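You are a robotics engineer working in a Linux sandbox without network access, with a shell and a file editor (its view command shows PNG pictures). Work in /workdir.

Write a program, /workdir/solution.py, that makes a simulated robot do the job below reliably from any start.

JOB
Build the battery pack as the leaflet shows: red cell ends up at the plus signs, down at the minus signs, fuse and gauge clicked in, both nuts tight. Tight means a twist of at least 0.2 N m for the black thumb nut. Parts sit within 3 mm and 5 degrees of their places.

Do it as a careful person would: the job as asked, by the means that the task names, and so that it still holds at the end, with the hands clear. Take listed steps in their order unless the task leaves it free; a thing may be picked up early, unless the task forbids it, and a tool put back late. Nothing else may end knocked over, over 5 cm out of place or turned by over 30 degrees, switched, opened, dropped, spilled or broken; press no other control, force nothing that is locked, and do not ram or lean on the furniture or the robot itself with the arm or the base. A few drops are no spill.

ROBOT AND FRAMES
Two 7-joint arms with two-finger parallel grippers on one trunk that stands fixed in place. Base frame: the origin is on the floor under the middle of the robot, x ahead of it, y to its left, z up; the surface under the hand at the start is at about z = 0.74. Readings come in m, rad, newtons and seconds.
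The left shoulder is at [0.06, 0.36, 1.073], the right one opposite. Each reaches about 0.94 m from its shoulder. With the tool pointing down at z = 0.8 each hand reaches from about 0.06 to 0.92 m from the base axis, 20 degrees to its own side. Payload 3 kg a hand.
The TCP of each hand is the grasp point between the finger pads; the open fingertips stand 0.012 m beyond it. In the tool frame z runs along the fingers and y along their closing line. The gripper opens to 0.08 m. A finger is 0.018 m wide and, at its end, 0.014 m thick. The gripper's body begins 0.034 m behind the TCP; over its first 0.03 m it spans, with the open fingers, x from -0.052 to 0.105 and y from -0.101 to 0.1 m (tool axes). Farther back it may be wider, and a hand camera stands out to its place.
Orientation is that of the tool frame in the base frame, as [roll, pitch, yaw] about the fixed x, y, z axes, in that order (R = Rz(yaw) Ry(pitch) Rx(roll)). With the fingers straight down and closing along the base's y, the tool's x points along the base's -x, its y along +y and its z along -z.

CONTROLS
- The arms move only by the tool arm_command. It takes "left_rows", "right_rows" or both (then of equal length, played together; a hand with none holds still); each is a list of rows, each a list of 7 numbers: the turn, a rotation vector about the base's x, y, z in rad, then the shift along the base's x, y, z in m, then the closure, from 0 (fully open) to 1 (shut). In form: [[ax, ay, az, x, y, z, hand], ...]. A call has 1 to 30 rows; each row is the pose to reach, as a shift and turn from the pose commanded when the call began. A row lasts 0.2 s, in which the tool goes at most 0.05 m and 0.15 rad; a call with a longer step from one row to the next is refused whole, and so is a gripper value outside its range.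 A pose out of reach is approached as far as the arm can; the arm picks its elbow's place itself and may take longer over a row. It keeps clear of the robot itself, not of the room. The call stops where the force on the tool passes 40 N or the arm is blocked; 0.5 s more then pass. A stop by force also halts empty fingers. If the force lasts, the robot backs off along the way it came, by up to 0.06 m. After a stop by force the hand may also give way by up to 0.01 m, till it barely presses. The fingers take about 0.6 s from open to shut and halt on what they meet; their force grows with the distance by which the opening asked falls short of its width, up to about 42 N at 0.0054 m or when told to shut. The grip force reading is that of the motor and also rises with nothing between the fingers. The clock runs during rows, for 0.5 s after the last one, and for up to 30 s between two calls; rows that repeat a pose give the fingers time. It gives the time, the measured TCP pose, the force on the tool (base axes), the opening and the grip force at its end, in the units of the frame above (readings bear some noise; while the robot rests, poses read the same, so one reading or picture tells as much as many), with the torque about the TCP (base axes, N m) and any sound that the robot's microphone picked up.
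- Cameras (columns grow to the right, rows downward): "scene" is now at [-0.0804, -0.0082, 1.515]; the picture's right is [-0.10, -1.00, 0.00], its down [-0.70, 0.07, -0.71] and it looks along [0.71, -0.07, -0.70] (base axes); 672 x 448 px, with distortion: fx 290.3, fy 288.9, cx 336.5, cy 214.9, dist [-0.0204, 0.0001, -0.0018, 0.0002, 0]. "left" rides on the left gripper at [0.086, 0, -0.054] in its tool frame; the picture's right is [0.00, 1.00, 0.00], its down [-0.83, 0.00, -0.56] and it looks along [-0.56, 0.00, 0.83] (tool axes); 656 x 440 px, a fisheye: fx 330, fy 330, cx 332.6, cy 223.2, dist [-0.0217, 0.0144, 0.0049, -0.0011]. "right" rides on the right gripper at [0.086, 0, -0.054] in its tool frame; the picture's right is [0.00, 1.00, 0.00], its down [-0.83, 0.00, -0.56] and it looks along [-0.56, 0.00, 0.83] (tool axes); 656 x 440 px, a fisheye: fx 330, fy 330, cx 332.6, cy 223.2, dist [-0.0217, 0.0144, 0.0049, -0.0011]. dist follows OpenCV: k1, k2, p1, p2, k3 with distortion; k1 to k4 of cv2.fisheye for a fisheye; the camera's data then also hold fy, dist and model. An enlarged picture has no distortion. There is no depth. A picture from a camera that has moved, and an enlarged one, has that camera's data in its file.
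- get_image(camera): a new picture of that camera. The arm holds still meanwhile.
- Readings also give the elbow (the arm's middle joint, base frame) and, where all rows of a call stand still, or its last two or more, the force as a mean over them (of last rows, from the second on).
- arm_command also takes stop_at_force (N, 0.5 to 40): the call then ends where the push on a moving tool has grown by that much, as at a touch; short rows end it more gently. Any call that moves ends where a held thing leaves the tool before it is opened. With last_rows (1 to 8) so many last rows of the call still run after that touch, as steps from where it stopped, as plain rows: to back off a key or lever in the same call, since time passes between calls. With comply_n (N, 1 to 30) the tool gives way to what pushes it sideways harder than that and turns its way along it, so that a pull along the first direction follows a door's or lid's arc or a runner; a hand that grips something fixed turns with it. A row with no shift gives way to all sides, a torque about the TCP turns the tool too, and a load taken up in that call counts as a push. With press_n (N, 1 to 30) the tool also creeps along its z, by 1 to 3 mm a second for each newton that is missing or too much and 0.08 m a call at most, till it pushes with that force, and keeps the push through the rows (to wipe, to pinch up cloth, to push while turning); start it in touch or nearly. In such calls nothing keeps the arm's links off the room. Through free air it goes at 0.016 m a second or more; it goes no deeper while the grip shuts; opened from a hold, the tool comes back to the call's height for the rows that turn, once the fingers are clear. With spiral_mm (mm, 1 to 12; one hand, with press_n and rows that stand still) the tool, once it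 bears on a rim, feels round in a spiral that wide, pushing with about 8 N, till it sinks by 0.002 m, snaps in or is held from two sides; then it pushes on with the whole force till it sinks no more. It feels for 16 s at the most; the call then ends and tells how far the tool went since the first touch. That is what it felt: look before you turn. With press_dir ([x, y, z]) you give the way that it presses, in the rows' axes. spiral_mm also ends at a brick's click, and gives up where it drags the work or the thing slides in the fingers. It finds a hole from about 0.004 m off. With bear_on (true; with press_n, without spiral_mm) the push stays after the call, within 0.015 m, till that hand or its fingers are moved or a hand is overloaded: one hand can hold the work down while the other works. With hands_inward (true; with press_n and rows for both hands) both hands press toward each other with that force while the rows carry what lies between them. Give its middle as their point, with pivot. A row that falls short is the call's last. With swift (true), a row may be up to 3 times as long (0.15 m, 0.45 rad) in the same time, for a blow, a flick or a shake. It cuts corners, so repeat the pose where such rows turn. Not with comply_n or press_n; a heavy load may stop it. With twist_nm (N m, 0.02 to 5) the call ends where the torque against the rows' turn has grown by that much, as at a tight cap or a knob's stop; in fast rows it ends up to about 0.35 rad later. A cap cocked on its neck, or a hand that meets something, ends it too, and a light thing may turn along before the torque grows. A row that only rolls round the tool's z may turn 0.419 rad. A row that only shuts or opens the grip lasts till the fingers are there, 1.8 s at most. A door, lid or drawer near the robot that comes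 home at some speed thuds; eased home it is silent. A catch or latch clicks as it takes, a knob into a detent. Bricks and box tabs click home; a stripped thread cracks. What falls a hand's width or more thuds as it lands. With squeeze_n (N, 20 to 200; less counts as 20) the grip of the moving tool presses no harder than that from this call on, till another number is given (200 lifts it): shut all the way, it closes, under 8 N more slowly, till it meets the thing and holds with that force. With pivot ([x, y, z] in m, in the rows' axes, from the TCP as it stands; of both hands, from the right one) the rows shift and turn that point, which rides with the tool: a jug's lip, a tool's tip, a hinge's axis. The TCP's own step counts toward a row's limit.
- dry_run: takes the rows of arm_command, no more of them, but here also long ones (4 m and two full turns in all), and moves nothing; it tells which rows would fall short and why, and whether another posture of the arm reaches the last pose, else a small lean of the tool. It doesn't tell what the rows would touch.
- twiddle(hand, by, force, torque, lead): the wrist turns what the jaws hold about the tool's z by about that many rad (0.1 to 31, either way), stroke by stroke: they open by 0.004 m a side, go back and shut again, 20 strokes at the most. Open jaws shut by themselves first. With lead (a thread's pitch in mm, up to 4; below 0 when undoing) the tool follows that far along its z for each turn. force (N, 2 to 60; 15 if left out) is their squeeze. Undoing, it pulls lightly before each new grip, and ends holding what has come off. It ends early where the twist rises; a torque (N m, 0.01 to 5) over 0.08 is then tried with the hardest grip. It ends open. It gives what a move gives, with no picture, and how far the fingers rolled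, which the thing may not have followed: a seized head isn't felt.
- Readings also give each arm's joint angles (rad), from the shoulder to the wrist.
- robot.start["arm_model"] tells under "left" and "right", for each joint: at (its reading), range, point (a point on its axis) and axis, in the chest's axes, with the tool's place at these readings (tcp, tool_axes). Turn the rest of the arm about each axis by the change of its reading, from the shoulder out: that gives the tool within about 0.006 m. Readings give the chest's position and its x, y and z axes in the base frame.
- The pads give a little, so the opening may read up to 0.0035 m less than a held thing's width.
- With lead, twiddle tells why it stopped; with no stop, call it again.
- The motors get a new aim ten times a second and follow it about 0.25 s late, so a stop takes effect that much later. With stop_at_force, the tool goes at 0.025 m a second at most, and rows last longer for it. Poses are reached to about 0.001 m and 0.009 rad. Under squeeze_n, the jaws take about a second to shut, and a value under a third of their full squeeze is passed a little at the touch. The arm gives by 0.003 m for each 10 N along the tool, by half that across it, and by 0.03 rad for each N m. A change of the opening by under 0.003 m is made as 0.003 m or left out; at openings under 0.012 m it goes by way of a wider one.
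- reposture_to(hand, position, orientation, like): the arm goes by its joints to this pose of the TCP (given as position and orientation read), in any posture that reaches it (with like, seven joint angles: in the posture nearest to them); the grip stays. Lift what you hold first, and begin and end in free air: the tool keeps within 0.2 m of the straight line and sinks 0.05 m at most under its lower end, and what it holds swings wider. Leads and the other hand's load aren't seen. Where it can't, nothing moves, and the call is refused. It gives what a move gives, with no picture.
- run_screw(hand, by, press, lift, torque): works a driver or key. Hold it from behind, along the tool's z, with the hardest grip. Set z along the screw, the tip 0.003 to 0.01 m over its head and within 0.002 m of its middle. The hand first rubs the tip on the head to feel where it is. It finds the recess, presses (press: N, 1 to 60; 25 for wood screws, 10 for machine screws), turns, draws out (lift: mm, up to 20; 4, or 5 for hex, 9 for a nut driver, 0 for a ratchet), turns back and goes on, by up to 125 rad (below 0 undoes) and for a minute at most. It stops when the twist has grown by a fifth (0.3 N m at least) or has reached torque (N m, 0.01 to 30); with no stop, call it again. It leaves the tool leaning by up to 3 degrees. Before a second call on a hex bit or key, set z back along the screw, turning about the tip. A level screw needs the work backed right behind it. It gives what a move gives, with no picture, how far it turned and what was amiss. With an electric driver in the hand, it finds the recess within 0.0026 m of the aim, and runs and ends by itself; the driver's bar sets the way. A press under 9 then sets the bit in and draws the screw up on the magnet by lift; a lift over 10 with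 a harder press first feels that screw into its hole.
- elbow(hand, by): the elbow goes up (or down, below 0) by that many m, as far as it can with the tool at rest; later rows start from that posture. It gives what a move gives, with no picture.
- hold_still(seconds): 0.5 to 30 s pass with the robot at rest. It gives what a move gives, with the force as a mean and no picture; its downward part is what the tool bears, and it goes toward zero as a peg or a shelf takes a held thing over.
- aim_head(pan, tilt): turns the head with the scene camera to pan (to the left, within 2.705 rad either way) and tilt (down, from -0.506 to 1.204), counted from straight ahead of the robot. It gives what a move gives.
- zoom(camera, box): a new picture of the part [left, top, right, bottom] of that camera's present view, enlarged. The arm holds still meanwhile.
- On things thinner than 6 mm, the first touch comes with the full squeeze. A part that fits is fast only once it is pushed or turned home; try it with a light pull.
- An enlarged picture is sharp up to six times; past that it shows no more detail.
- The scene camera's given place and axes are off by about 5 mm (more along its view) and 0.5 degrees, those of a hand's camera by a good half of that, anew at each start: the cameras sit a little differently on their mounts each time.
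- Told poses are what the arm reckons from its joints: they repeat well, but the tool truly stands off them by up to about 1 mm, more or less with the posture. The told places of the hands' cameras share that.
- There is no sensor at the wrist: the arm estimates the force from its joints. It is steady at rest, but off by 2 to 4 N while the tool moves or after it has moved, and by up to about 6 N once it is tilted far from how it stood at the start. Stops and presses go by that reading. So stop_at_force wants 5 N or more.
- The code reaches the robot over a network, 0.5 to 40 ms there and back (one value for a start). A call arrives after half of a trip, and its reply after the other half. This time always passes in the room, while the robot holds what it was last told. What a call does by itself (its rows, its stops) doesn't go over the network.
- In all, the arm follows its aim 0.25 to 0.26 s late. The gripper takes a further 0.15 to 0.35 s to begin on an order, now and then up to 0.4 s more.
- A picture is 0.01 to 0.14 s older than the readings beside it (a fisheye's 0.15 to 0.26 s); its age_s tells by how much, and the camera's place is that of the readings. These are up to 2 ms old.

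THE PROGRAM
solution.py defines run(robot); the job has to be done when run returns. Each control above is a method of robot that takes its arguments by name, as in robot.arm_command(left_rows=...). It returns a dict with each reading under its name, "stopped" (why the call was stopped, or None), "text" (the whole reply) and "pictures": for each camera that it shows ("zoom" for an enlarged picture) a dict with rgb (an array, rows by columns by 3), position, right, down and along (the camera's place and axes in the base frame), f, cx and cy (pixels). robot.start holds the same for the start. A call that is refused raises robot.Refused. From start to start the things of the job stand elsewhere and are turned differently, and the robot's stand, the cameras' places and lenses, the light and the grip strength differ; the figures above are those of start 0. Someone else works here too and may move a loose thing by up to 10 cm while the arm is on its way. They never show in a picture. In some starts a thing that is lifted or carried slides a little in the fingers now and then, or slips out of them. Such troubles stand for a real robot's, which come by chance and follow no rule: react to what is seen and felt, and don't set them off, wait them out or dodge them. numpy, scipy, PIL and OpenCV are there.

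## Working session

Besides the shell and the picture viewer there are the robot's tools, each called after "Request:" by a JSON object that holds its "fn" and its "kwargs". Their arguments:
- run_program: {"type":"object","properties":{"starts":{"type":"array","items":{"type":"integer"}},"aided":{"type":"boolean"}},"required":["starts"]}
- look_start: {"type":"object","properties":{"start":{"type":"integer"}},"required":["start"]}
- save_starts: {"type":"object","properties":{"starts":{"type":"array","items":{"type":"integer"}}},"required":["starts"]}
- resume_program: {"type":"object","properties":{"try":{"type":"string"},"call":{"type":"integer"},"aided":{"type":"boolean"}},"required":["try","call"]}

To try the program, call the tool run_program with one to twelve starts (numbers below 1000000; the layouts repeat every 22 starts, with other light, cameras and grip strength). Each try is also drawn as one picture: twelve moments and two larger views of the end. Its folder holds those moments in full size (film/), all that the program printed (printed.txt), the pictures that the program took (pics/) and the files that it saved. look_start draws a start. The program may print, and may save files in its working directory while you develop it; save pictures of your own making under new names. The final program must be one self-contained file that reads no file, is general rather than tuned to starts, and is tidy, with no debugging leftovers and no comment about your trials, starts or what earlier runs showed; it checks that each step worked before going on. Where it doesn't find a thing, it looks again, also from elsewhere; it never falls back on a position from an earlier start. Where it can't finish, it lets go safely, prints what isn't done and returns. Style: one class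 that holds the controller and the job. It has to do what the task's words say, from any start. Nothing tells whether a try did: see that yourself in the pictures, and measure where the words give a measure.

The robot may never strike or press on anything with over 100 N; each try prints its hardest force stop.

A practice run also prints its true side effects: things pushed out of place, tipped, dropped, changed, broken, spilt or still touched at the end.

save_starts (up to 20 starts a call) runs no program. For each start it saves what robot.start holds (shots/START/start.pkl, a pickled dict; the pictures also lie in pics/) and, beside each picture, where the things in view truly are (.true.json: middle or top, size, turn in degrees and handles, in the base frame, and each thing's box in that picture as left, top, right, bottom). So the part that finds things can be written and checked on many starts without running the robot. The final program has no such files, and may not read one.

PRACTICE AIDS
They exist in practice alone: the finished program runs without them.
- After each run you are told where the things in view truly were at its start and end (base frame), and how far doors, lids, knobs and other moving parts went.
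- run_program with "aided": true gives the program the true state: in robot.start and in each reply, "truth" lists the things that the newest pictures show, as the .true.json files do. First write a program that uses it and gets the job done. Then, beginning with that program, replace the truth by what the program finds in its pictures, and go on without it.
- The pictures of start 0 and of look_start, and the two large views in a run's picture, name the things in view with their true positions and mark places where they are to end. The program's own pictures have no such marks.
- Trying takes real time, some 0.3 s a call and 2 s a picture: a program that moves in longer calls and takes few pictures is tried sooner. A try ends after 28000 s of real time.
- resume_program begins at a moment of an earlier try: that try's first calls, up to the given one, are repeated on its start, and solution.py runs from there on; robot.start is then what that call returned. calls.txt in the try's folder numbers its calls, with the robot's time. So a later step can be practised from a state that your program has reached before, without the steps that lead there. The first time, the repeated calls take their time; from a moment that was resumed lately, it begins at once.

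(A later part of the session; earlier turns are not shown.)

```bash
cd /workdir; cat src/c_robot.py
```

```text
class PackBuilder:
    """Finds the kit with the hand cameras, plans grips round what stands in the way, and builds the pack."""

    SIDES = {"left": 1, "right": -1}
    OTHER = {"left": "right", "right": "left"}
    CORNER, CELLS = np.array([0.2, -0.95]), (1050, 1700)    # the relief's corner, and its cells of 1 mm

    def __init__(self, robot):
        self.robot, self.now = robot, robot.start
        self.models = make_models()
        self.kinds = make_kinds(self.models)
        self.finger = shape([(solid, ANY, None) for solid in FINGER])
        self.palm = shape([(solid, ANY, None) for solid in PALM[:1]], spacing=50)
        self.finger_skin = skin([solid * MM for solid in FINGER], 4.5 * MM)
        self.palm_skin = np.vstack([skin([solid * MM for solid in PALM[:4]], 10 * MM),
                                    skin([solid * MM for solid in PALM[4:]], 25 * MM),
                                    np.mgrid[-12:13:8, -84:85:8, -35:-34].reshape(3, -1).T * MM])
        for kind, facts in self.kinds.items():
            self.prepare(kind, facts)
        self.chest = pose(robot.start["chest position"])
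        self.arms = {hand: {name: np.array(value) for name, value in robot.start["arm_model"][hand].items()}
                     for hand in self.SIDES}
        self.offset = {hand: np.zeros(3) for hand in self.SIDES}
        self.aim = {hand: self.tool(hand) for hand in self.SIDES}
        self.closure = dict.fromkeys(self.SIDES, 0.0)
        self.lens = {hand: robot.start["pictures"][hand] for hand in self.SIDES}
        self.mount = {hand: inverse(self.tool(hand)) @ self.told_pose(self.lens[hand]) for hand in self.SIDES}
        self.skew = {hand: pose() for hand in self.SIDES}
        self.arrivals = dict.fromkeys(self.SIDES, 1)
        self.held = dict.fromkeys(self.SIDES)
        self.holder, self.scenery, self.parts, self.mat_colour = None, [], [], {}

    def sift(self, kind, grips, firm=0):
        """Keeps the grips in which the hand clears the part itself; all but the first few are weak ones."""
        frames, widths, costs = map(np.array, zip(*grips))
        points = carry(frames, self.palm_skin[self.palm_skin[:, 2] > -0.06])
        clear = (widths < 0.08 - PLAY) & np.all([(points @ planes[:, :3].T + planes[:, 3]).max(2).min(1) > 3 * MM
                                                 for planes in self.models[kind]["planes"][:2]], 0)
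        return dict(frames=frames[clear], widths=widths[clear], costs=costs[clear], weak=np.flatnonzero(clear) >= firm)

    def prepare(self, kind, facts):
        """Notes a part's grips and measures."""
        model = self.models[kind]
        facts["grips"] = self.sift(kind, facts["firm"] + facts.get("weak", []), len(facts["firm"]))
        facts.update({name: self.sift(kind, facts[name]) for name in ("rough", "touch") if name in facts})
        facts["spins"] = spun(np.arange(facts["turns"]) * 360 / facts["turns"])
        facts["skin"] = skin([corners[::1 + len(corners) // 24] for corners in model["corners"]], 10 * MM)
        facts["middle"] = (model["extent"].min(0) + model["extent"].max(0)) / 2
        facts["radius"] = np.linalg.norm(model["extent"] - facts["middle"], axis=1).max()

    # ------------------------------------------------------------ the robot

    def call(self, control, **arguments):
        """Uses one of the robot's controls, and keeps its newest readings."""
        reply = getattr(self.robot, control)(**arguments)
        if "left_position" in reply:
            self.now = reply
        return reply

    def tool(self, hand):
        """The measured pose of a tool."""
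        axes = Rotation.from_euler("xyz", self.now[hand + "_orientation"]).as_matrix()
        return pose(self.now[hand + "_position"] + self.offset[hand], axes)

    def opening(self, hand):
        return self.now[hand + "_width"]

    def force(self, hand):
        return np.array(self.now[hand + "_ft_force"])

    def shoulder(self, hand):
        return carry(self.chest, self.arms[hand]["point"][0])

    def joints(self, hand):
        return np.array(self.now[hand + "_joint angles"])

    def rows(self, hand, poses):
        """Tool poses as rows for arm_command."""
        start = self.aim[hand]
        return [[*map(float, turn_of(goal[:3, :3] @ start[:3, :3].T)), *map(float, goal[:3, 3] - start[:3, 3]),
                 self.closure[hand]] for goal in poses]

    def play(self, hand, poses, **options):
        """Takes the tool through these poses, one a row; returns why it was stopped, or None."""
        poses = list(poses)
        while poses:
            poses = self.straight(self.aim[hand], poses[0], 0.048)[:-1] + poses
            turned = np.linalg.norm(turn_of(np.array(poses[:30])[:, :3, :3] @ self.aim[hand][:3, :3].T), axis=1)
            count = max(1, np.argmax(np.append(turned > 2.8, True)))
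            reply = self.call("arm_command", **{hand + "_rows": self.rows(hand, poses[:count])}, **options)
            self.aim[hand], poses = poses[count - 1], poses[count:]
            miss = inverse(self.aim[hand]) @ self.tool(hand)
            give = (3 + np.linalg.norm(self.force(hand))) * MM
            if reply["stopped"] or "press_n" in options or np.linalg.norm(miss[:3, 3]) > give \
                    or np.linalg.norm(turn_of(miss)) > 0.04:
                self.aim[hand], self.arrivals[hand] = self.tool(hand), 0 if "press_n" in options else 2
            if reply["stopped"] and self.held[hand] and "left the tool" in reply["stopped"]:
                raise RuntimeError(f"the {self.held[hand][0]['kind']} slipped out of the fingers")
            if reply["stopped"]:
                return reply["stopped"]
        return None

    def settle(self, hand):
        """In free air the readings scatter about the commanded pose, so their mean tells where that is."""
        self.arrivals[hand] += 1
        miss = inverse(self.aim[hand]) @ self.tool(hand)
        share = 1 / self.arrivals[hand]
        self.aim[hand] = self.aim[hand] @ pose(share * miss[:3, 3], turn(share * turn_of(miss)))

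    def straight(self, start, goal, step=0.04):
        """The poses of a straight move."""
        shift, angle = goal[:3, 3] - start[:3, 3], turn_of(goal[:3, :3] @ start[:3, :3].T)
        count = int(max(np.linalg.norm(shift) / step, np.linalg.norm(angle) / 0.135)) + 1
        shares = np.arange(1, count + 1)[:, None] / count
        return list(pose(start[:3, 3] + shares * shift, turn(shares * angle) @ start[:3, :3]))

    def glide(self, hand, goal, step=0.04, rest=0, **options):
        """Moves a tool straight to a pose, and rests there for so many rows."""
        return self.play(hand, self.straight(self.aim[hand], goal, step) + [goal] * rest, **options)

    def set_jaws(self, hand, opening):
        self.closure[hand] = float(np.clip(1 - opening / 0.08, 0, 1))
        self.play(hand, [self.aim[hand]])

    @staticmethod
    def told_pose(picture):
        """The camera's pose as a picture tells it."""
        left, _, right = np.linalg.svd(np.array([picture["right"], picture["down"], picture["along"]]).T)
        return pose(picture["position"], left @ right)

    def eye(self, hand, tools):
        """The camera's true pose at each of these tool poses."""
        return tools @ self.mount[hand] @ self.skew[hand]

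    def snap(self, hand, point, radius):
        """An undistorted picture of what lies within radius of point."""
        lens, local = self.lens[hand], carry(inverse(self.eye(hand, self.tool(hand))), point)
        size = np.array(lens["rgb"].shape[1::-1], float)
        centre = [lens["cx"], lens["cy"]] + lens["f"] * unit(local[:2]) * np.arccos(unit(local)[2])
        half = np.clip(lens["f"] * np.arctan(radius / np.linalg.norm(local)), 45, size[1] / 2 - 1)
        centre = np.clip(centre, half, size - half)
        picture = self.call("zoom", camera=hand, box=[*map(float, centre - half), *map(float, centre + half)])
        return self.view_of(hand, picture["pictures"]["zoom"])

    def view_of(self, hand, picture):
        """A picture with its camera's true pose, and the parts of the hand that screen things in it."""
        told, tool = shifted(self.told_pose(picture), self.offset[hand]), self.tool(hand)
        fingers = [(self.finger, tool @ side @ pose(Y * self.opening(hand) / 2)) for side in spun([0, 180])]
        return dict(hand=hand, told=told, pose=told @ self.skew[hand], tool=tool, f=picture["f"],
                    centre=np.array([picture["cx"], picture["cy"]]), screens=fingers + [(self.palm, tool)],
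                    log=np.log(picture["rgb"].astype(np.float32) + 12))

    # ------------------------------------------------------------ reach and clearance

    def posture(self, hand, tools):
        """The arm at each of these tool poses with its elbow up: the places of the balls that stand for its wrist,
        how far it is from full stretch, and the wrist's bend (a sine), roll and twist (in degrees)."""
        along = tools[:, :3, 2]
        flange = tools[:, :3, 3] - 0.207 * along - self.shoulder(hand)
        offset = 0 * along
        for _ in range(4):
            wrist = flange - 0.088 * offset
            span, outward = np.linalg.norm(wrist, axis=1), unit(wrist * [1, 1, 0])
            pitch = (np.arccos(np.clip((span ** 2 + 0.0476) / (0.7856 * span), -1, 1))
                     - np.arcsin(wrist[:, 2] / span) + 0.2116)
            forearm = outward * np.cos(pitch)[:, None] - np.outer(np.sin(pitch), Z)
            normal, hinge = np.cross(Z, outward), np.cross(forearm, along)
            bend = (hinge * normal).sum(1)
            hinge = unit(hinge * np.sign(bend)[:, None] + 0.15 * normal)
            offset = unit(np.cross(along, hinge))
        wrist = flange - 0.088 * offset
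        inward = self.SIDES[hand] * np.cross(along, offset)
        balls = (self.shoulder(hand) + wrist)[:, None] + BALLS @ np.stack([inward, forearm], 1)
        roll = np.arccos(np.clip((hinge * normal).sum(1), -1, 1))
        twist = np.arctan2(-(offset * tools[:, :3, 1]).sum(1), -(offset * tools[:, :3, 0]).sum(1))
        twist = abs(wrapped(twist + self.SIDES[hand] * 45 * DEG))
        return balls, REACH - np.linalg.norm(wrist, axis=1), bend, roll / DEG, twist / DEG

    def headroom(self, relief, balls):
        """How high the wrist stands over the things below it."""
        return (balls[..., 2] - self.height(relief["ball"], balls)).min(-1)

    def strain(self, hand, tools, relief, margin=6 * MM):
        """How ill the arm takes each of these tool poses; infinite if it can't, or if the wrist would touch things."""
        balls, spare, bend, roll, twist = self.posture(hand, tools)
        room = self.headroom(relief, balls)
        cost = (np.maximum(0, (22 * MM - spare) / (16 * MM)) ** 2 + np.maximum(0, (30 * MM - room) / (15 * MM)) ** 2
                + np.minimum(0, (bend + 0.25) / 0.15) ** 2 + np.minimum(0, (bend - 0.15) * (25 + roll) / 18) ** 2
                + (roll / 85) ** 2 + (roll / 65) ** 8 + 0.3 * (twist / 150) ** 4 + ((twist + roll / 2) / 162) ** 20)
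        able = (spare > margin) & (room > margin) & (bend > -0.48) & (roll < 70) & (twist < 152)
        return np.where(able, cost, np.inf)

    def raise_relief(self, heights, model, place):
        """Raises the heights to the top of a model."""
        for corners in model["corners"]:
            corners = carry(place, corners)
            planes = np.unique(ConvexHull(corners).equations.round(5), axis=0)
            planes[:, 3] -= 0.5 * MM * np.linalg.norm(planes[:, :2], axis=1)
            low = np.clip((corners[:, :2].min(0) - self.CORNER) / MM - 1, 0, self.CELLS).astype(int)
            high = np.clip((corners[:, :2].max(0) - self.CORNER) / MM + 3, 0, self.CELLS).astype(int)
            x, y = (self.CORNER[k] + MM * np.arange(low[k], high[k]) for k in (0, 1))
            top, bottom = np.full((len(x), len(y)), np.inf), np.full((len(x), len(y)), -np.inf)
            for a, b, c, d in planes:
                level = -(a * x[:, None] + b * y + d) / (c if abs(c) > 1e-6 else 1e-6)
                top, bottom = (top, np.maximum(bottom, level)) if c < -1e-6 else (np.minimum(top, level), bottom)
            patch = heights[low[0]:high[0], low[1]:high[1]]
            patch[:] = np.maximum(patch, np.where(top >= bottom, np.minimum(top, corners[:, 2].max()), 0))

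    def relief(self, without=(), extra=()):
        """Maps of the height of all that stands on the table, widened by nothing, 1, 5 and 14 mm,
        and of the least height for the middle of one of the wrist's balls."""
        heights = self.ground.copy()
        for model, place in [self.item(part) for part in self.parts
                             if not any(part is other for other in without)] + list(extra):
            self.raise_relief(heights, model, place)
        maps = {reach: widened(heights, reach) for reach in (0, 1, 5, 14)}
        coarse = maps[14][2::5, 2::5]
        maps["ball"] = np.maximum(widened(coarse, 5) + BALL, widened(coarse, 9) + 0.7 * BALL).repeat(5, 0).repeat(5, 1)
        return maps

    def height(self, heights, points):
        """What a map of heights holds below these points."""
        index = np.clip((points[..., :2] - self.CORNER) / MM + 0.5, 0, np.subtract(self.CELLS, 1)).astype(int)
        return heights[index[..., 0], index[..., 1]]

    def gap(self, heights, frames, points):
        """For each frame, the least height of these points in it over a map."""
        world = carry(frames, points)
        return (world[..., 2] - self.height(heights, world)).min(-1)

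    def finger_points(self, openings):
        """Points on both fingers, in the tool's frame."""
        one = self.finger_skin + np.multiply.outer(openings, Y / 2)[..., None, :]
        return np.concatenate([one, one * [1, -1, 1]], -2)

    def crowding(self, relief, tools, openings):
        """How near the hand comes to things at each of these poses; infinite if it touches them."""
        cost = np.zeros(len(tools))
        for chunk in np.array_split(np.arange(len(tools)), len(tools) // 500 + 1):
            for palm, reach, least, price in ((False, 1, 0.2, np.inf), (True, 5, 2, np.inf), (False, 5, 0, 0.7),
                                              (True, 14, 6, 0.5)):
                chunk = chunk[np.isfinite(cost[chunk])]
                points = self.palm_skin if palm else self.finger_points(openings[chunk])
                cost[chunk[self.gap(relief[reach], tools[chunk], points) < least * MM]] += price
        return cost

    # ------------------------------------------------------------ moving through the room

    def chain(self, hand, joints):
        """The tool's pose at these joint angles, a point on each joint's axis, and those axes."""
        arm = self.arms[hand]
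        turns = turn(arm["axis"] * (joints - arm["at"])[:, None])
        links = pose(arm["point"] - np.einsum("kij,kj->ki", turns, arm["point"]), turns)
        frames = np.array(list(accumulate(links, np.matmul, initial=self.chest)))[1:]
        points, axes = (np.einsum("kij,kj->ki", frames[:, :3, :3], arm[name]) for name in ("point", "axis"))
        return frames[-1] @ pose(arm["tcp"], arm["tool_axes"].T), points + frames[:, :3, 3], axes

    def contortion(self, hand, joints):
        """How far the elbow has swung from its highest place, or the upper arm has rolled; 1 is too far to stay."""
        shoulder, elbow, wrist = self.chain(hand, joints)[1][[0, 3, 4]]
        level = unit(np.cross(Z, wrist - shoulder))
        swivel = np.arctan2((elbow - shoulder) @ level, (elbow - shoulder) @ np.cross(unit(wrist - shoulder), level))
        return max(abs(swivel) / (20 * DEG), abs(joints[2]) / 0.6)

    def rehearse(self, hand, poses, relief):
        """How ill the arm would follow these poses, turning its joints as little as it can, as it does.

        Up to 1 is well, and from 2 on it must not be tried."""
        joints, (lowest, highest), ill = self.joints(hand), self.arms[hand]["range"].T, 0.0
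        for goal in poses:
            for _ in range(12):
                tool, points, axes = self.chain(hand, joints)
                miss = np.append((goal - tool)[:3, 3], turn_of(goal @ inverse(tool)))
                if np.linalg.norm(miss) < MM:
                    break
                slopes = np.hstack([np.cross(axes, tool[:3, 3] - points), axes])
                joints = np.clip(joints + slopes @ np.linalg.solve(slopes.T @ slopes + 1e-4 * np.eye(6), miss),
                                 lowest, highest)
            room = self.headroom(relief, points[4] - self.SIDES[hand] * BALLS @ axes[[5, 4]])
            spare, play = REACH - np.linalg.norm(points[4] - points[0]), np.minimum(joints - lowest, highest - joints)
            ill = max(ill, np.linalg.norm(miss) / (3 * MM), 2 - room / (15 * MM), 2.3 - spare / (5 * MM),
                      1.4 - play.min() / 0.25, self.contortion(hand, joints) / 1.4, abs(joints[4]) / 1.7)
            if ill >= 2:
                break
        return ill

    def route(self, hand, goal, relief, opening):
        """Poses that lead up, over all that is in the way and down to the goal; None if none do."""
        start, points = self.aim[hand], np.vstack([self.finger_points(opening), self.palm_skin])
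        if self.held[hand]:
            part, grip = self.held[hand]
            points = np.vstack([points, carry(inverse(grip), self.kinds[part["kind"]]["skin"])])
        swings, yaws = zip(*map(swing_and_yaw, (start, goal)))
        middles = [np.arctan2(*(end[:3, 3] - self.shoulder(hand))[1::-1]) - self.SIDES[hand] * 45 * DEG
                   for end in (start, goal)]
        yaws = [middle + wrapped(yaw - middle) for yaw, middle in zip(yaws, middles)]
        share = np.linspace(0, 1, 61)
        bump = np.minimum(1, 4 * np.minimum(share, 1 - share))
        near = np.linalg.norm(goal[:2, 3] - start[:2, 3]) < 0.05 and abs(yaws[1] - yaws[0]) < 0.5
        options = []
        for sway, pull, righting in product((0, 0.3, -0.3), (0, 0.05, -0.06, 0.12), (0, 0.5, 1)):
            places = start[:3, 3] + np.outer(share, goal[:3, 3] - start[:3, 3])
            inward = bump[:, None] * unit((self.shoulder(hand) - places) * [1, 0.5, 0])
            swing = (swings[0] + np.outer(share, swings[1] - swings[0])) * (1 - righting * bump)[:, None]
            places, swing = places + pull * inward, swing + sway * inward
            path = pose(places, attitude(swing, yaws[0] + share * (yaws[1] - yaws[0])))
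            lift = np.maximum(10 * MM - self.gap(relief[14], path, points),
                              35 * MM - self.headroom(relief, self.posture(hand, path)[0]))
            if not near:
                lift = np.maximum(lift, MAT_TOP + 0.075 - carry(path, points)[..., 2].min(1))
            path[:, 2, 3] = self.envelope(share, places[:, 2] + np.maximum(lift, 0))
            if path[:, 2, 3].max() < max(start[2, 3], goal[2, 3], 0.97) + 0.03:
                up = self.straight(start, path[0]) + [path[0]] if path[0, 2, 3] > start[2, 3] + MM else []
                down = [path[-1]] + self.straight(path[-1], goal) if path[-1, 2, 3] > goal[2, 3] + MM else []
                poses = up + self.paced(path) + down
                ill = self.rehearse(hand, poses, relief)
                if ill <= 1:
                    return poses
                options += [(ill + 0.3 * abs(sway) + abs(pull) + 0.05 * righting, poses)] * int(ill < 2)
        return min(options, key=lambda option: option[0])[1] if options else None

    @staticmethod
    def paced(path):
        """The poses along a path that lie one row apart."""
        steps = np.hstack([np.diff(path[:, :3, 3], axis=0), turn_of(path[1:] @ np.linalg.inv(path[:-1]))])
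        rows = np.linalg.norm(steps.reshape(-1, 2, 3), axis=2) / (0.042, 0.13)
        length = np.append(0, np.cumsum(rows.max(1) + 1e-6))
        marks = np.interp(np.linspace(0, length[-1], int(length[-1]) + 2)[1:], length, np.arange(len(path)))
        index = np.minimum(marks.astype(int), len(steps) - 1)
        return [nudged(path[k], (mark - k) * steps[k]) for k, mark in zip(index, marks)]

    @staticmethod
    def envelope(share, heights):
        """The lowest arch that lies over all the heights."""
        hull = ConvexHull(np.stack([np.append(share, [0, 1]), np.append(heights, [0, 0])], 1))
        index = np.sort(hull.vertices[hull.vertices < len(share)])
        return np.interp(share, share[index], heights[index])

    def home(self, hand):
        """The pose at which a hand is out of the way."""
        limit = -1 if self.holder is None else round(self.holder[1, 3] - WALL + 0.15, 1)
        return pose((0.42, max(limit, 0.42 * self.SIDES[hand]), 1.03), DOWN)

    def follow(self, hand, poses):
        """Goes along a route, and raises the elbow if it has strayed sideways."""
        stop = self.play(hand, poses + poses[-1:] * 2)
        if stop:
            self.rise(hand, 0.04)
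            raise RuntimeError(f"the {hand} hand was stopped on its way: {stop}")
        if self.contortion(hand, self.joints(hand)) > 0.8:
            self.call("elbow", hand=hand, by=0.1)
            self.aim[hand], self.arrivals[hand] = self.tool(hand), 1
        if np.any(self.aim[hand] != poses[-1]):
            self.glide(hand, poses[-1], rest=2)

    def surroundings(self, hand):
        """The relief of all but what this hand holds."""
        return self.relief([self.held[hand][0]] if self.held[hand] else [])

    def retire(self, hand):
        """Takes a hand out of the way, by its joints if there is no other route, and unwinds its arm there."""
        home = self.home(hand)
        if np.linalg.norm(self.aim[hand] - home) > 0.05:
            poses = self.route(hand, home, self.surroundings(hand), self.opening(hand))
            if poses:
                self.follow(hand, poses)
            else:
                self.rise(hand, max(0, home[2, 3] - self.aim[hand][2, 3]))
        if np.linalg.norm(self.aim[hand] - home) > 0.05 or self.contortion(hand, self.joints(hand)) > 1:
            self.call("reposture_to", hand=hand, position=list(home[:3, 3] - self.offset[hand]),
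                      orientation=[np.pi, 0, np.pi], like=[0, -0.5, 0, 2.7, 0, 1, 0])
            self.aim[hand], self.arrivals[hand] = self.tool(hand), 1

    def approach(self, hand, goal, opening=None):
        """Moves a hand, and what it holds, to a pose in free air; the other hand gets out of the way first.

        Returns whether it has got there."""
        self.retire(self.OTHER[hand])
        relief, widest = self.surroundings(hand), max(self.opening(hand), opening or 0)
        poses = self.route(hand, goal, relief, widest)
        if poses is None:
            self.retire(hand)
            poses = self.route(hand, goal, relief, widest)
        if poses is None:
            return False
        if opening is not None:
            self.closure[hand] = float(np.clip(1 - opening / 0.08, 0, 1))
        self.follow(hand, poses)
        self.settle(hand)
        return np.linalg.norm(self.tool(hand)[:3, 3] - goal[:3, 3]) < 12 * MM

    def travel(self, hand, goal, opening=None):
        """Like approach, for a pose that has to be reached."""
        if not self.approach(hand, goal, opening):
            raise RuntimeError(f"there is no way for the {hand} hand")

    def viewpoints(self, hand, point, distance, relief, flattest=32):
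        """Tool poses from which the hand's camera looks at a point, with their costs."""
        yaw, pitch = (grid.ravel() for grid in np.meshgrid(np.arange(-180, 180, 15) * DEG,
                                                           np.arange(-24, flattest + 1, 8) * DEG))
        tools = pose(axes=turn(np.outer(yaw, Z)) @ turn(np.outer(-pitch, Y)) @ DOWN)
        eyes = self.eye(hand, tools)
        tools = shifted(tools, point - distance * unit(eyes[:, :3, 2] - 0.12 * eyes[:, :3, 1]) - eyes[:, :3, 3])
        cost = self.strain(hand, tools, relief, 10 * MM)
        points = np.vstack([self.finger_points(0.08), self.palm_skin])
        lowest = carry(tools, points)[..., 2].min(1)
        cost[(self.gap(relief[14], tools, points) < 15 * MM) | (lowest < MAT_TOP + 0.075)] = np.inf
        turned = np.linalg.norm(turn_of(tools[:, :3, :3] @ self.aim[hand][:3, :3].T), axis=1)
        return tools, cost + 0.15 * turned

    def look_from(self, hand, point, radius, distance, sight):
        """A picture of a point, seen as nearly along sight as the arm and the things round it allow; None if the
        arm can't get there."""
        relief = self.relief()
        tools, cost = self.viewpoints(hand, point, distance, relief)
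        sights = unit(point - self.eye(hand, tools)[:, :3, 3])
        rays = point - np.linspace(radius, distance, 25)[:, None, None] * sights
        cost += 6 * np.linalg.norm(sights - unit(np.array(sight)), axis=1)
        cost += sum(2 * (self.height(relief[reach], rays) > rays[..., 2]).any(0) for reach in (0, 5, 14))
        for index in np.argsort(cost)[:3]:
            if np.isfinite(cost[index]) and self.approach(hand, tools[index], 0.08):
                return self.snap(hand, point, radius)
        return None
```

```bash
cd /workdir; cat src/d_vision.py src/e_survey.py | cut -c1-125 | head -c 29000
```

```text
    # ------------------------------------------------------------ fitting models to pictures

    @staticmethod
    def pixels(view, points):
        local = carry(inverse(view["pose"]), points)
        return local[..., :2] / np.maximum(local[..., 2:], 1e-3) * view["f"] + view["centre"]

    @staticmethod
    def crossings(planes, eye, points):
        """Where the rays from the eye (0) through the points (1) enter and leave a convex solid."""
        slope = (points - eye) @ planes[:, :3].T
        reach = -(planes[:, :3] @ eye + planes[:, 3] + 0.06 * MM) / np.where(abs(slope) < 1e-12, 1e-12, slope)
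        return (np.where(slope <= -1e-12, reach, -np.inf).max(1),
                np.where(slope > -1e-12, reach, np.inf).min(1))

    def outline(self, model, place, view, others=(), least=0.0):
        """The model's edge samples that the view shows, with their pixels, normals and colour mixes.

        Details narrower than least, or than a few pixels, are left out."""
        eye = carry(inverse(place), view["pose"][:3, 3])
        scale = view["f"] / np.linalg.norm(eye)
        sight = unit(eye - model["point"])
        one, two = (sight * model["face1"]).sum(1), (sight * model["face2"]).sum(1)
        on_rim = (one * two <= 0) & (model["rim"] >= 0)
        mix = np.where(on_rim, model["rim"], np.where(np.minimum(one, two) > 0.2, model["crease"], -1))
        index = np.flatnonzero((mix >= 0) & (model["girth"] > max(least, 3 / scale)))
        points, mix, shown = model["point"][index], mix[index], np.ones(len(index), bool)
        for planes in model["planes"]:
            enter, leave = self.crossings(planes, eye, points)
            shown &= (enter >= leave) | (enter >= 1) | (leave <= 0)
            mix[(enter < leave) & (enter >= 1) & on_rim[index]] = ANY
        world, own = carry(place, points), shown.copy()
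        for other, where in [*others, *view["screens"]]:
            back = inverse(where)
            for planes in other["planes"]:
                enter, leave = self.crossings(planes, carry(back, view["pose"][:3, 3]), carry(back, world))
                shown &= (enter >= leave) | (enter >= 0.99) | (leave <= 0)
        pixel = self.pixels(view, world)
        along = self.pixels(view, carry(place, points + MM * model["tangent"][index])) - pixel
        outward = self.pixels(view, carry(place, points + 0.1 * MM * unit(model["out"][index]))) - pixel
        normal = unit(along[:, ::-1] * [1, -1])
        normal *= np.sign((normal * outward).sum(1))[:, None]
        shown &= ((pixel > 3) & (pixel < np.array(view["log"].shape[1::-1]) - 4)).all(1)
        weight = model["weight"][index] * np.minimum(1, np.linalg.norm(along, axis=1) / (scale * MM)) ** 2
        return dict(point=points[shown], pixel=pixel[shown], normal=normal[shown], mix=mix[shown],
                    weight=weight[shown], scale=scale, seen=weight[shown].sum() / (weight[own].sum() + 1e-9))

    @staticmethod
    def seek_edges(view, line, reach):
        """Adds to each sample the three best edges within reach pixels along its normal."""
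        steps = np.arange(-int(reach) - 3, int(reach) + 4)
        along = line["normal"][:, ::-1] * [1, -1]
        profile = 0
        for aside in (-1.5, 0, 1.5):
            at = ((line["pixel"] + aside * along)[:, None] + steps[:, None] * line["normal"][:, None])
            at = at.astype(np.float32)
            profile = profile + cv2.remap(view["log"], at[..., 0], at[..., 1], cv2.INTER_LINEAR,
                                          borderMode=cv2.BORDER_REPLICATE) / 3
        fall = -ndimage.gaussian_filter1d(profile, 1.0, axis=1, order=1, mode="nearest")
        plain = np.linalg.norm(ndimage.gaussian_filter1d(np.exp(profile), 1.0, axis=1, order=1, mode="nearest"),
                               axis=2)
        strength = np.where((line["mix"] == ANY)[:, None], 0.6 * np.linalg.norm(fall, axis=2),
                            np.einsum("nsc,nc->ns", fall, MIXES[line["mix"]]))
        peak = np.zeros_like(strength)
        peak[:, 2:-2] = np.where((strength >= ndimage.maximum_filter1d(strength, 3, axis=1))
                                 & (strength > 0.02), strength, 0)[:, 2:-2]
        rows = np.arange(len(peak))[:, None]
        best = np.argsort(-peak, axis=1)[:, :3]
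        value = peak[rows, best]
        best = np.clip(best, 2, len(steps) - 3)
        best += np.argmax([plain[rows, best + k] for k in (-1, 0, 1)], axis=0) - 1
        before, here, after = (plain[rows, best + k] for k in (-1, 0, 1))
        offset = np.clip(0.5 * (after - before) / np.maximum(2 * here - before - after, 1e-6), -1, 1)
        line["found"] = np.where(value > 0.25 * value[:, :1], steps[best] + offset, np.inf)
        line["trust"] = np.minimum(1, value / 0.06)

    def adjust(self, scene, spread, reaches, start=None):
        """Finds the numbers for which the (model, place, view, others) of scene(numbers) match their pictures.

        spread tells how far each number may be from zero, reaches how far edges are sought in each round.
        Returns the numbers and the share of the expected edges that was found."""
        numbers = np.zeros(len(spread)) if start is None else np.array(start, float)
        share = 0.0
        for reach in reaches:
            lines = [self.outline(*sight, least=0.7 * reach) for sight in scene(numbers)]
            used = [k for k, line in enumerate(lines) if len(line["point"]) > 3]
            if not used:
                return numbers, 0.0
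            for k, sight in enumerate(scene(numbers)):
                if k in used:
                    self.seek_edges(sight[2], lines[k], max(2.5, max(reach, 0.35 * MM) * lines[k]["scale"]))
            found, trust, weight = (np.concatenate([lines[k][name] for k in used])
                                    for name in ("found", "trust", "weight"))
            scale = np.concatenate([np.full(len(lines[k]["point"]), lines[k]["scale"]) for k in used])

            def offsets(values):
                sights = scene(values)
                return np.concatenate([((self.pixels(sights[k][2], carry(sights[k][1], lines[k]["point"]))
                                         - lines[k]["pixel"]) * lines[k]["normal"]).sum(1) for k in used])

            origin = numbers
            slopes = np.stack([offsets(origin + 1e-5 * axis) / 1e-5 for axis in np.eye(len(spread))], 1)
            rows = np.arange(len(found))
            for tightness in (1.2, 1.0, 0.8, 0.6, 0.5):
                limit = np.maximum(1.6, tightness * reach * scale)
                misses = np.clip(found - (slopes @ (numbers - origin))[:, None], -1e3, 1e3)
                votes = trust * np.maximum(0, 1 - (misses / limit[:, None]) ** 2) ** 2
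                choice = votes.argmax(1)
                miss, vote = misses[rows, choice], votes[rows, choice]
                weighted = slopes.T * (vote * weight / (0.6 * limit) ** 2)
                numbers = numbers + np.linalg.solve(weighted @ slopes + np.diag(1 / np.square(spread)),
                                                    weighted @ miss - numbers / np.square(spread))
            votes = trust * np.maximum(0, 1 - (misses / np.maximum(limit, 0.35 * MM * scale)[:, None]) ** 2) ** 2
            share = votes.max(1) @ weight / weight.sum()
        return numbers, share

    def fit(self, model, place, views, others=(), spread=(8, 8, 2, 3, 3, 10), reach=3, about=None, finest=0.3):
        """Refines a model's place from pictures; spread is in mm and degrees, reach in mm.

        Returns the place with the share of the model's edges that was found."""
        reaches = [r * MM for r in (6, 4, 3, 2, 1.4, 1, 0.6, 0.4, 0.3) if finest <= r <= reach]
        change, share = self.adjust(
            lambda values: [(model, nudged(place, values, about), view, others) for view in views],
            spreads(spread), reaches)
        return nudged(place, change, about), share

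    def search(self, model, rest, view, spots, yaws, blur, others=()):
        """Scores a model at each spot by the picture's edges; returns the scores and the best place at each."""
        scale = view["f"] / np.linalg.norm(spots.mean(0) - view["pose"][:3, 3])
        sigma = max(0.8, blur * scale)
        smooth = cv2.GaussianBlur(view["log"], (0, 0), sigma)
        slopes = np.stack([cv2.Sobel(smooth, cv2.CV_32F, *axis) for axis in ((1, 0), (0, 1))], 2) * sigma / 8
        size = np.array(smooth.shape[1::-1])
        scores, places = np.zeros(len(spots)), pose(spots)
        tiles = np.unique((spots[:, :2] - spots[:, :2].min(0)) // 0.07, axis=0, return_inverse=True)[1].ravel()
        for tile in range(tiles.max() + 1):
            index = np.flatnonzero(tiles == tile)
            middle = spots[index].mean(0)
            for turned in spun(yaws) @ rest:
                line = self.outline(model, shifted(turned, middle), view, others, 2 * blur)
                if line["weight"].sum() < 6:
                    continue
                total = np.cumsum(line["weight"])
                some = np.searchsorted(total, np.linspace(0, total[-1], 91)[:-1] + 1e-6)
                pixel = self.pixels(view, spots[index, None] + carry(turned, line["point"][some]))
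                column, row = np.clip(pixel + 0.5, 0, size - 1).astype(int).transpose(2, 0, 1)
                fall = -np.einsum("snkc,nk->snc", slopes[row, column], line["normal"][some])
                strength = np.where(line["mix"][some] == ANY, 0.4 * np.linalg.norm(fall, axis=2),
                                    np.einsum("snc,nc->sn", fall, MIXES[line["mix"][some]]))
                score = np.tanh(strength / 0.12).mean(1)
                better = score > scores[index]
                scores[index[better]] = score[better]
                places[index[better], :3, :3] = turned[:3, :3]
        return scores, places

    # ------------------------------------------------------------ finding the kit

    def spot(self, x, y, z=0.0):
        """A frame at this place, given in mm in the holder's frame."""
        return self.holder @ pose(np.multiply((x, y, z), MM))

    def lay_out(self):
        """Sets the things that stay in place by the holder's place, and maps their heights."""
        self.scenery = [(self.models["rails"], self.holder), (self.models["stand"], self.spot(*FUSE_STAND))]
        self.scenery += [(self.models["foam"], self.spot(*at)) for at in FOAMS]
        self.floor = np.full(self.CELLS, self.holder[2, 3] - 8 * MM, np.float32)
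        self.raise_relief(self.floor, self.models["mat"], self.holder)
        self.ground = self.floor.copy()
        self.ground[:, :max(0, int((self.holder[1, 3] - WALL - self.CORNER[1]) / MM))] = 2
        for model, place in self.scenery + [self.leaflet]:
            self.raise_relief(self.ground, model, place)

    def the(self, kind):
        """The one part of this kind."""
        for part in self.parts:
            if part["kind"] == kind:
                return part
        raise RuntimeError(f"the {kind} is lost")

    def item(self, part):
        """A part as (model, place)."""
        return self.models[part["kind"]], part["place"]

    def sight_holder(self, view, x, y, reach):
        """Where a picture shows the holder, within reach of (x, y), and how well that matches."""
        model = self.models["holder"]
        grid = np.mgrid[x - reach:x + reach:0.003, y - reach:y + reach:0.003, MAT_TOP:1].reshape(3, -1).T
        scores, places = self.search(model, pose(), view, grid, [-90], 2 * MM)
        place, _ = self.fit(model, places[scores.argmax()], [view], spread=(8, 8, 8, 1, 1, 2), reach=6)
        return self.fit(model, place, [view], spread=(4, 4, 4, 1, 1, 1), reach=4)

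    def find_holder(self):
        """Looks for the holder from high above, from one place after another."""
        self.ground = np.full(self.CELLS, MAT_TOP + 0.12, np.float32)
        for hand, x, y in (("right", 0.75, -0.05), ("left", 0.75, 0.15), ("right", 0.75, -0.3), ("right", 0.55, 0)):
            self.travel(hand, pose((x - 0.19, y, 1.05), DOWN), 0.08)
            place, share = self.sight_holder(self.snap(hand, np.array([x, y, MAT_TOP]), 0.3), x, y, 0.21)
            if share > 0.55:
                self.holder, self.parts = place, [dict(kind="holder", place=place, built=True, failed=[])]
                self.leaflet = (shape([(np.vstack([oblong(600, 200, 0, (0, 250)), oblong(600, 150, 320, (0, 275))]),
                                        ANY, None)], spacing=50), shifted(place, -8 * MM * Z))
                return self.lay_out()
        raise RuntimeError("the holder was not found")

    def calibrate(self, hand):
        """Finds how the hand's camera truly sits, from pictures of the holder all round.

        The right arm's readings fix the holder's place; the left arm's are made to agree with them there."""
        centre, seen = pose(0.05 * Z), []
        for sight in [(1, 0, -0.8), (0.3, 1, -1), (0, 0, -1), (0.3, -1, -1)][::-self.SIDES[hand]]:
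            view = self.look_from(hand, self.spot(0, 0, 45)[:3, 3], 0.1, 0.24, sight)
            place, share = self.sight_holder(view, *self.holder[:2, 3], 0.04) if view else (None, 0)
            if share > 0.5:
                seen.append((view["told"], inverse(view["pose"]) @ place @ centre))
        if len(seen) < 2:
            raise RuntimeError(f"the {hand} camera does not show the holder")
        square = shifted(spun(-90), (*self.holder[:2, 3], MAT_TOP))

        def misses(values):
            back, skew = inverse(nudged(square, values[:6]) @ centre), nudged(pose(), values[6:])
            errors = [back @ told @ skew @ found for told, found in seen]
            errors = [np.append(error[:3, 3] / (0.3 * MM), turn_of(error) / (0.1 * DEG)) for error in errors]
            return np.append(errors, values / spreads((10, 10, 0.5, 0.05, 0.05, 0.1, 2.5, 2.5, 2.5, 0.3, 0.3, 0.3)))

        values = least_squares(misses, np.zeros(12), loss="soft_l1", f_scale=2, x_scale=MM).x
        place, self.skew[hand] = nudged(square, values[:6]), nudged(pose(), values[6:])
        if hand == "right":
            self.holder = self.the("holder")["place"] = place
            self.lay_out()
        self.offset[hand] = (self.holder - place)[:3, 3]
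        self.aim[hand] = shifted(self.aim[hand], self.offset[hand])

    def find_leaflet(self, views):
        """Finds the card that stands behind the mat, so that the hands can keep off it."""
        model, best = self.models["leaflet"], 0.5
        spots = carry(self.holder, np.mgrid[-150:150:4, 140:260:4, -6:-5].reshape(3, -1).T * MM)
        for view in views:
            scores, places = self.search(model, spun(-90), view, spots, np.arange(-14, 15, 2), 3 * MM)
            place, share = self.fit(model, places[scores.argmax()], views, spread=(8, 8, 1, 1, 1, 3), reach=6)
            if share > best:
                best, self.leaflet = share, (model, place)
        self.lay_out()

    def colour_at(self, view, points):
        """The log(R, G, B) that a picture shows at these points; not a number outside it."""
        pixel = self.pixels(view, points).reshape(-1, 1, 2).astype(np.float32)
        return cv2.remap(view["log"], pixel, None, cv2.INTER_LINEAR, borderValue=(np.nan,) * 3).reshape(-1, 3)

    def tinted(self, view, colour):
        """The picture's pixels that have a colour (mix, least value, share), judged against the mat's."""
        colours = self.colour_at(view, carry(self.holder, np.mgrid[-370:370:6, -180:130:6, 0:1].reshape(3, -1).T * MM))
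        colours = colours[np.isfinite(colours[:, 0])]
        if len(colours) > 1000 or view["hand"] not in self.mat_colour:
            self.mat_colour[view["hand"]] = np.median(colours, 0)
        return np.float32((view["log"] - self.mat_colour[view["hand"]]) @ np.float32(colour[0]) > colour[1])

    def footprint(self, view, items):
        """The picture's pixels that these (model, place) cover."""
        mask = np.zeros(view["log"].shape[:2], np.uint8)
        for model, place in items:
            for corners in model["corners"]:
                points = carry(place, corners)
                if carry(inverse(view["pose"]), points)[:, 2].min() > 0.01:
                    cv2.fillConvexPoly(mask, cv2.convexHull(self.pixels(view, points).round().astype(np.int32)), 1)
        return mask

    def around(self, point, but=None, reach=0.17):
        """The (model, place) of the things near a point."""
        items = self.scenery + [self.item(part) for part in self.parts if part is not but]
        return [item for item in items if np.linalg.norm(item[1][:2, 3] - point[:2]) < reach]

    def field(self, view, step):
        """A grid of points on the mat and the table below a camera."""
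        eye = view["pose"][:3, 3]
        grid = np.mgrid[eye[0] - 0.4:eye[0] + 0.4:step, eye[1] - 0.4:eye[1] + 0.4:step, 0:1].reshape(3, -1).T
        grid[:, 2] = self.height(self.floor, grid)
        on_table = carry(inverse(self.holder), grid)[:, 1] > -0.23
        return grid[on_table & (self.height(self.ground, grid) < MAT_TOP + 0.03)]

    def guesses(self, kind, view, but=None, rests=()):
        """Places at which a picture may show a part of this kind, resting as usual or in these ways."""
        model, facts = self.models[kind], self.kinds[kind]
        guesses = [self.spot(*at) @ way for at, way in facts.get("homes", ())]
        known = [self.item(part) for part in self.parts if part is not but]
        colour = facts["colours"][0]
        fixed = [self.leaflet] + self.scenery * (kind != "cell")
        mask = self.tinted(view, colour) * (1 - self.footprint(view, view["screens"] + known + fixed))
        step = 4 * MM if facts["radius"] > 0.05 else 2 * MM
        eye, grid = view["pose"][:3, 3], self.field(view, step)
        for rest in list(rests) or facts["rests"]:
            extent = carry(rest, model["extent"])
            spots, width = grid - extent[:, 2].min() * Z, np.ptp(extent, axis=0)[:2].min()
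            dense = cv2.blur(mask, (int(width * view["f"] / (eye[2] - MAT_TOP)) + 1,) * 2)
            pixel = self.pixels(view, spots + carry(rest, facts["middle"])[2] * Z)
            spots = spots[ndimage.map_coordinates(dense, pixel.T[::-1], order=0) > colour[2]]
            if not len(spots):
                continue
            arc = 360 / facts["turns"] if abs(rest[2, 2]) > 0.5 else 360
            yaws = [0] if arc < 20 else np.arange(0, arc, min(12, 1.5 * step / facts["radius"] / DEG))
            scores, places = self.search(model, rest, view, spots, yaws, 0.6 * step, known)
            for _ in range(facts["count"] + 2):
                if scores.max() < 0.25:
                    break
                place = places[scores.argmax()]
                guesses.append(place)
                if kind in LOPSIDED:
                    guesses.append(place @ spun(180))
                scores[np.linalg.norm(spots - place[:3, 3], axis=1) < 0.6 * width] = 0
        return [guess for guess in guesses
                if abs(self.pixels(view, guess[:3, 3]) / mask.shape[::-1] - 0.5).max() < 0.55]

    def stain(self, kind, view, but=None):
        """The pixels of a part's colour that no known thing of a like colour accounts for."""
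        facts = self.kinds[kind]
        alike = [(model, place) for model, place in self.around(view["pose"][:3, 3], but, 0.6) + [self.leaflet]
                 if any(model is self.models[name] for name in facts["like"])]
        known = cv2.dilate(self.footprint(view, view["screens"] + alike), np.ones((7, 7)))
        return self.tinted(view, facts["colours"][0]) * (1 - known)

    def blot(self, kind, view):
        """The place over which a picture shows most of a part's stain; None if there is too little."""
        facts, spots = self.kinds[kind], self.field(view, 3 * MM)
        spots[:, 2] = self.height(self.relief()[5], spots) + 0.008
        width = girth(self.models[kind]["extent"] / MM) * view["f"] / (view["pose"][2, 3] - MAT_TOP)
        dense = cv2.blur(self.stain(kind, view), (int(width) + 1,) * 2)
        shares = ndimage.map_coordinates(dense, self.pixels(view, spots).T[::-1], order=0)
        scores = (shares + 2 * spots[:, 2]) * (shares > 0.4) * (spots[:, 2] < MAT_TOP + 0.15)
        return pose(spots[scores.argmax()] - facts["middle"]) if scores.any() else None

    def tumbles(self, kind, point, views, but=None):
        """Places near a point at which these pictures may show a part that has fallen and lies any way round."""
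        facts, heights, random = self.kinds[kind], self.relief([but])[0], np.random.default_rng(0)
        points = facts["skin"][random.permutation(len(facts["skin"]))[:60]] - facts["middle"]
        stains = []
        for view in views:
            pixel = view["f"] * MM / np.linalg.norm(point - view["pose"][:3, 3])
            stain = self.stain(kind, view, but)
            stains.append(sum(cv2.GaussianBlur(stain, (0, 0), blur * pixel) for blur in (1.5, 5)) / 2)
        reach = facts["radius"] + 0.02
        places = pose(point + random.uniform(-reach, reach, (6000, 3)), Rotation.random(6000, random).as_matrix())
        places[::2, :3, :3] = (spun(random.uniform(0, 360, 3000)) @ FACES[random.integers(6, size=3000)])[:, :3, :3]
        for scatter in (1, 0.6, 0.4, 0.25, 0.15, 0.1):
            places[:, 2, 3] -= self.gap(heights, places, points) * np.where(scatter > 0.5, 1, 0.5)
            world = carry(places, 0.85 * points)
            scores = np.mean([ndimage.map_coordinates(stain, self.pixels(view, world).T[::-1], order=0)
                              for stain, view in zip(stains, views)], (0, 1)) - 2 * places[:, 2, 3]
            best = places[np.argsort(-scores)[:60]]
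            places = np.repeat(best, 30, 0)
            places = pose(places[:, :3, 3] + random.normal(0, scatter * reach / 5, (1800, 3)),
                          turn(random.normal(0, scatter * 0.3, (1800, 3))) @ places[:, :3, :3])
            places[::30] = best
        halves = [pose(), *pose(axes=turn(np.pi * np.eye(3)))]
        return [place @ half @ pose(-facts["middle"]) for place in best[[0, 20]] for half in halves]

    def settled(self, kind, place):
        """The place of a part that seems to lie flat on the mat or the table, set exactly so."""
        facts, corners = self.kinds[kind], self.models[kind]["extent"]
        floor = self.height(self.ground, carry(place, facts["skin"])).max()
        if kind == "cell" and abs(place[2, 2]) < 0.99:
            place = place @ spun(np.arctan2(place[2, 1], place[2, 0]) / DEG)
        up = np.round(place[2, :3])
        level = nudged(place, np.append(0 * X, np.cross(place[:3, :3] @ unit(up), Z)), pose(self.middle(kind, place)))
        level = shifted(level, (floor - carry(level, corners)[:, 2].min()) * Z)
        return level if abs(carry(level, corners) - carry(place, corners))[:, 2].max() < 2.5 * MM else place

    def examine(self, kind, place, views, but=None, reach=4, coloured=True, freely=False):
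        """Fits a part that is at rest to the pictures; returns its place and how well it matches."""
        model, facts = self.models[kind], self.kinds[kind]
        others = self.around(place[:3, 3], but)
        rise, tilt = (3, 6) if freely or facts["radius"] > 0.05 or len(views) > 1 else (0.05, 0.05)
        yaw = 0.01 if kind == "cell" and abs(place[2, 2]) > 0.9 else 8
        place, share = self.fit(model, place, views, others, (6, 6, rise, tilt, tilt, yaw), reach,
                                finest=0.6 if kind == "nut" else 0.3)
        top = carry(place, model["extent"])[:, 2].max()
        taller = [(other, where) for other, where in others if carry(where, other["extent"])[:, 2].max() > top]
        inside = [self.footprint(view, [(model, place)]) * (1 - self.footprint(view, taller + view["screens"]))
                  for view in views]
        fill = min(sum((self.tinted(view, colour) * mask).sum() for view, mask in zip(views, inside)) / colour[2]
                   for colour in facts["colours"]) / (1 + sum(mask.sum() for mask in inside))
        seen = max(self.outline(model, place, view, others)["seen"] for view in views)
        if seen < 0.3 or kind == "cell" and not self.right_way_round(place, views[0]):
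            return place, 0.0
        return place, share * min(1, fill if coloured else 1) * min(1, 0.5 + 0.7 * seen)

    def right_way_round(self, place, view):
        """Whether the end of a cell that faces the camera is red just if it should be."""
        end = np.sign(carry(inverse(place), view["pose"][:3, 3])[2])
        colours = self.colour_at(view, carry(place, circle(11.4, 32.2 * end) * MM))
        return abs(place[2, 2]) < 0.9 or (np.median(colours @ MIXES[RED]) > 0.25) == (end > 0)

    @staticmethod
    def clearance(model, place, points):
        """How far these points stay off a model; below zero if some lie inside it."""
        local = carry(inverse(place), points)
        return min((local @ planes[:, :3].T + planes[:, 3]).max(1).min() for planes in model["planes"])

    def plausible(self, kind, place, but=None):
        """Whether a part could lie here: borne by something, inside nothing, and not printed on the leaflet."""
        points = carry(place, np.vstack([self.kinds[kind]["skin"], self.kinds[kind]["middle"]]))
        things = self.around(place[:3, 3], but)
        borne = min([self.gap(self.floor, pose(), points)] + [self.clearance(*item, points) for item in things])
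        return (borne < 8 * MM
                and all(self.clearance(model, where, points) > -3 * MM
                        for model, where in things + [self.leaflet] if model is not self.models["foam"])
                and all(np.linalg.norm((part["place"] - place)[:3, 3]) > 0.015
                        for part in self.parts if part["kind"] == kind and part is not but))

    def missing(self):
        """The kinds of which not all parts have been found."""
        return [kind for kind, facts in self.kinds.items()
                if sum(part["kind"] == kind for part in self.parts) < facts["count"]]

    def middle(self, kind, place):
        return carry(place, self.kinds[kind]["middle"])

    def look(self, point, radius, distance, sight):
        """A picture of a point by the hand on its side, or else by the other."""
        for hand in sorted(self.SIDES, key=lambda hand: -self.SIDES[hand] * point[1]):
            view = None if self.held[hand] else self.look_from(hand, point, radius, distance, sight)
            if view:
                return view
        return None

    def study(self, kind, place, but=None):
        """Looks closely from two sides; returns how the part lies there and how well that matches."""
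        facts, middle = self.kinds[kind], self.middle(kind, place)
        views = [self.look(middle, facts["radius"] + 0.02, 0.2, (0.45, side, -1)) for side in (0.55, -0.55)]
        views = [view for view in views if view]
        if not views:
            return place, 0.0
        guesses = [place] + [guess for view in views for guess in self.guesses(kind, view, but)]
        guesses = [guess for guess in guesses if self.plausible(kind, guess, but)]
        best = max([(place, 0.0)] + [self.examine(kind, guess, views, but) for guess in guesses],
                   key=lambda finding: finding[1])
        if best[1] < 0.55:
            guesses = [guess for view in views if kind in SOCKETS for guess in self.guesses(kind, view, but, FACES)]
            fallen = [self.examine(kind, guess, views, but) for guess in guesses]
            fallen += [self.examine(kind, guess, views, but, 6) for guess in self.tumbles(kind, middle, views, but)]
            best = max([best] + [(where, 0.9 * match) for where, match in fallen], key=lambda finding: finding[1])
        for count, change in enumerate(np.random.default_rng(0).normal(0, spreads((2, 2, 2, 8, 8, 8)), (60, 6))):
            if 0.18 + count / 400 < best[1] < 0.65:
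                guess = nudged(best[0], change, pose(self.middle(kind, best[0])))
                best = max(best, self.examine(kind, guess, views, but), key=lambda finding: finding[1])
        if kind == "gauge":
            body = best[0] @ pose(6.5 * MM * Z)
            guesses = [nudged(best[0], np.append(0 * X, X * roll * DEG), body) @ half
                       for roll in (0, 90, 180, 270) for half in spun([0, 180])]
            best = max([best] + [self.examine(kind, guess, views, but, 2) for guess in guesses],
                       key=lambda finding: finding[1])
        return best

    def scan(self, views):
        """Adds the missing parts that these pictures show; small and doubtful ones get a closer look."""
        findings = {kind: [] for kind in self.missing()}
        for kind, found in findings.items():
            for view in sorted(views, key=lambda view: -self.tinted(view, self.kinds[kind]["colours"][0]).sum()):
                if kind in self.missing():
                    reach = 6 if self.kinds[kind]["radius"] > 0.05 else 3
                    found += [self.examine(kind, gu
```

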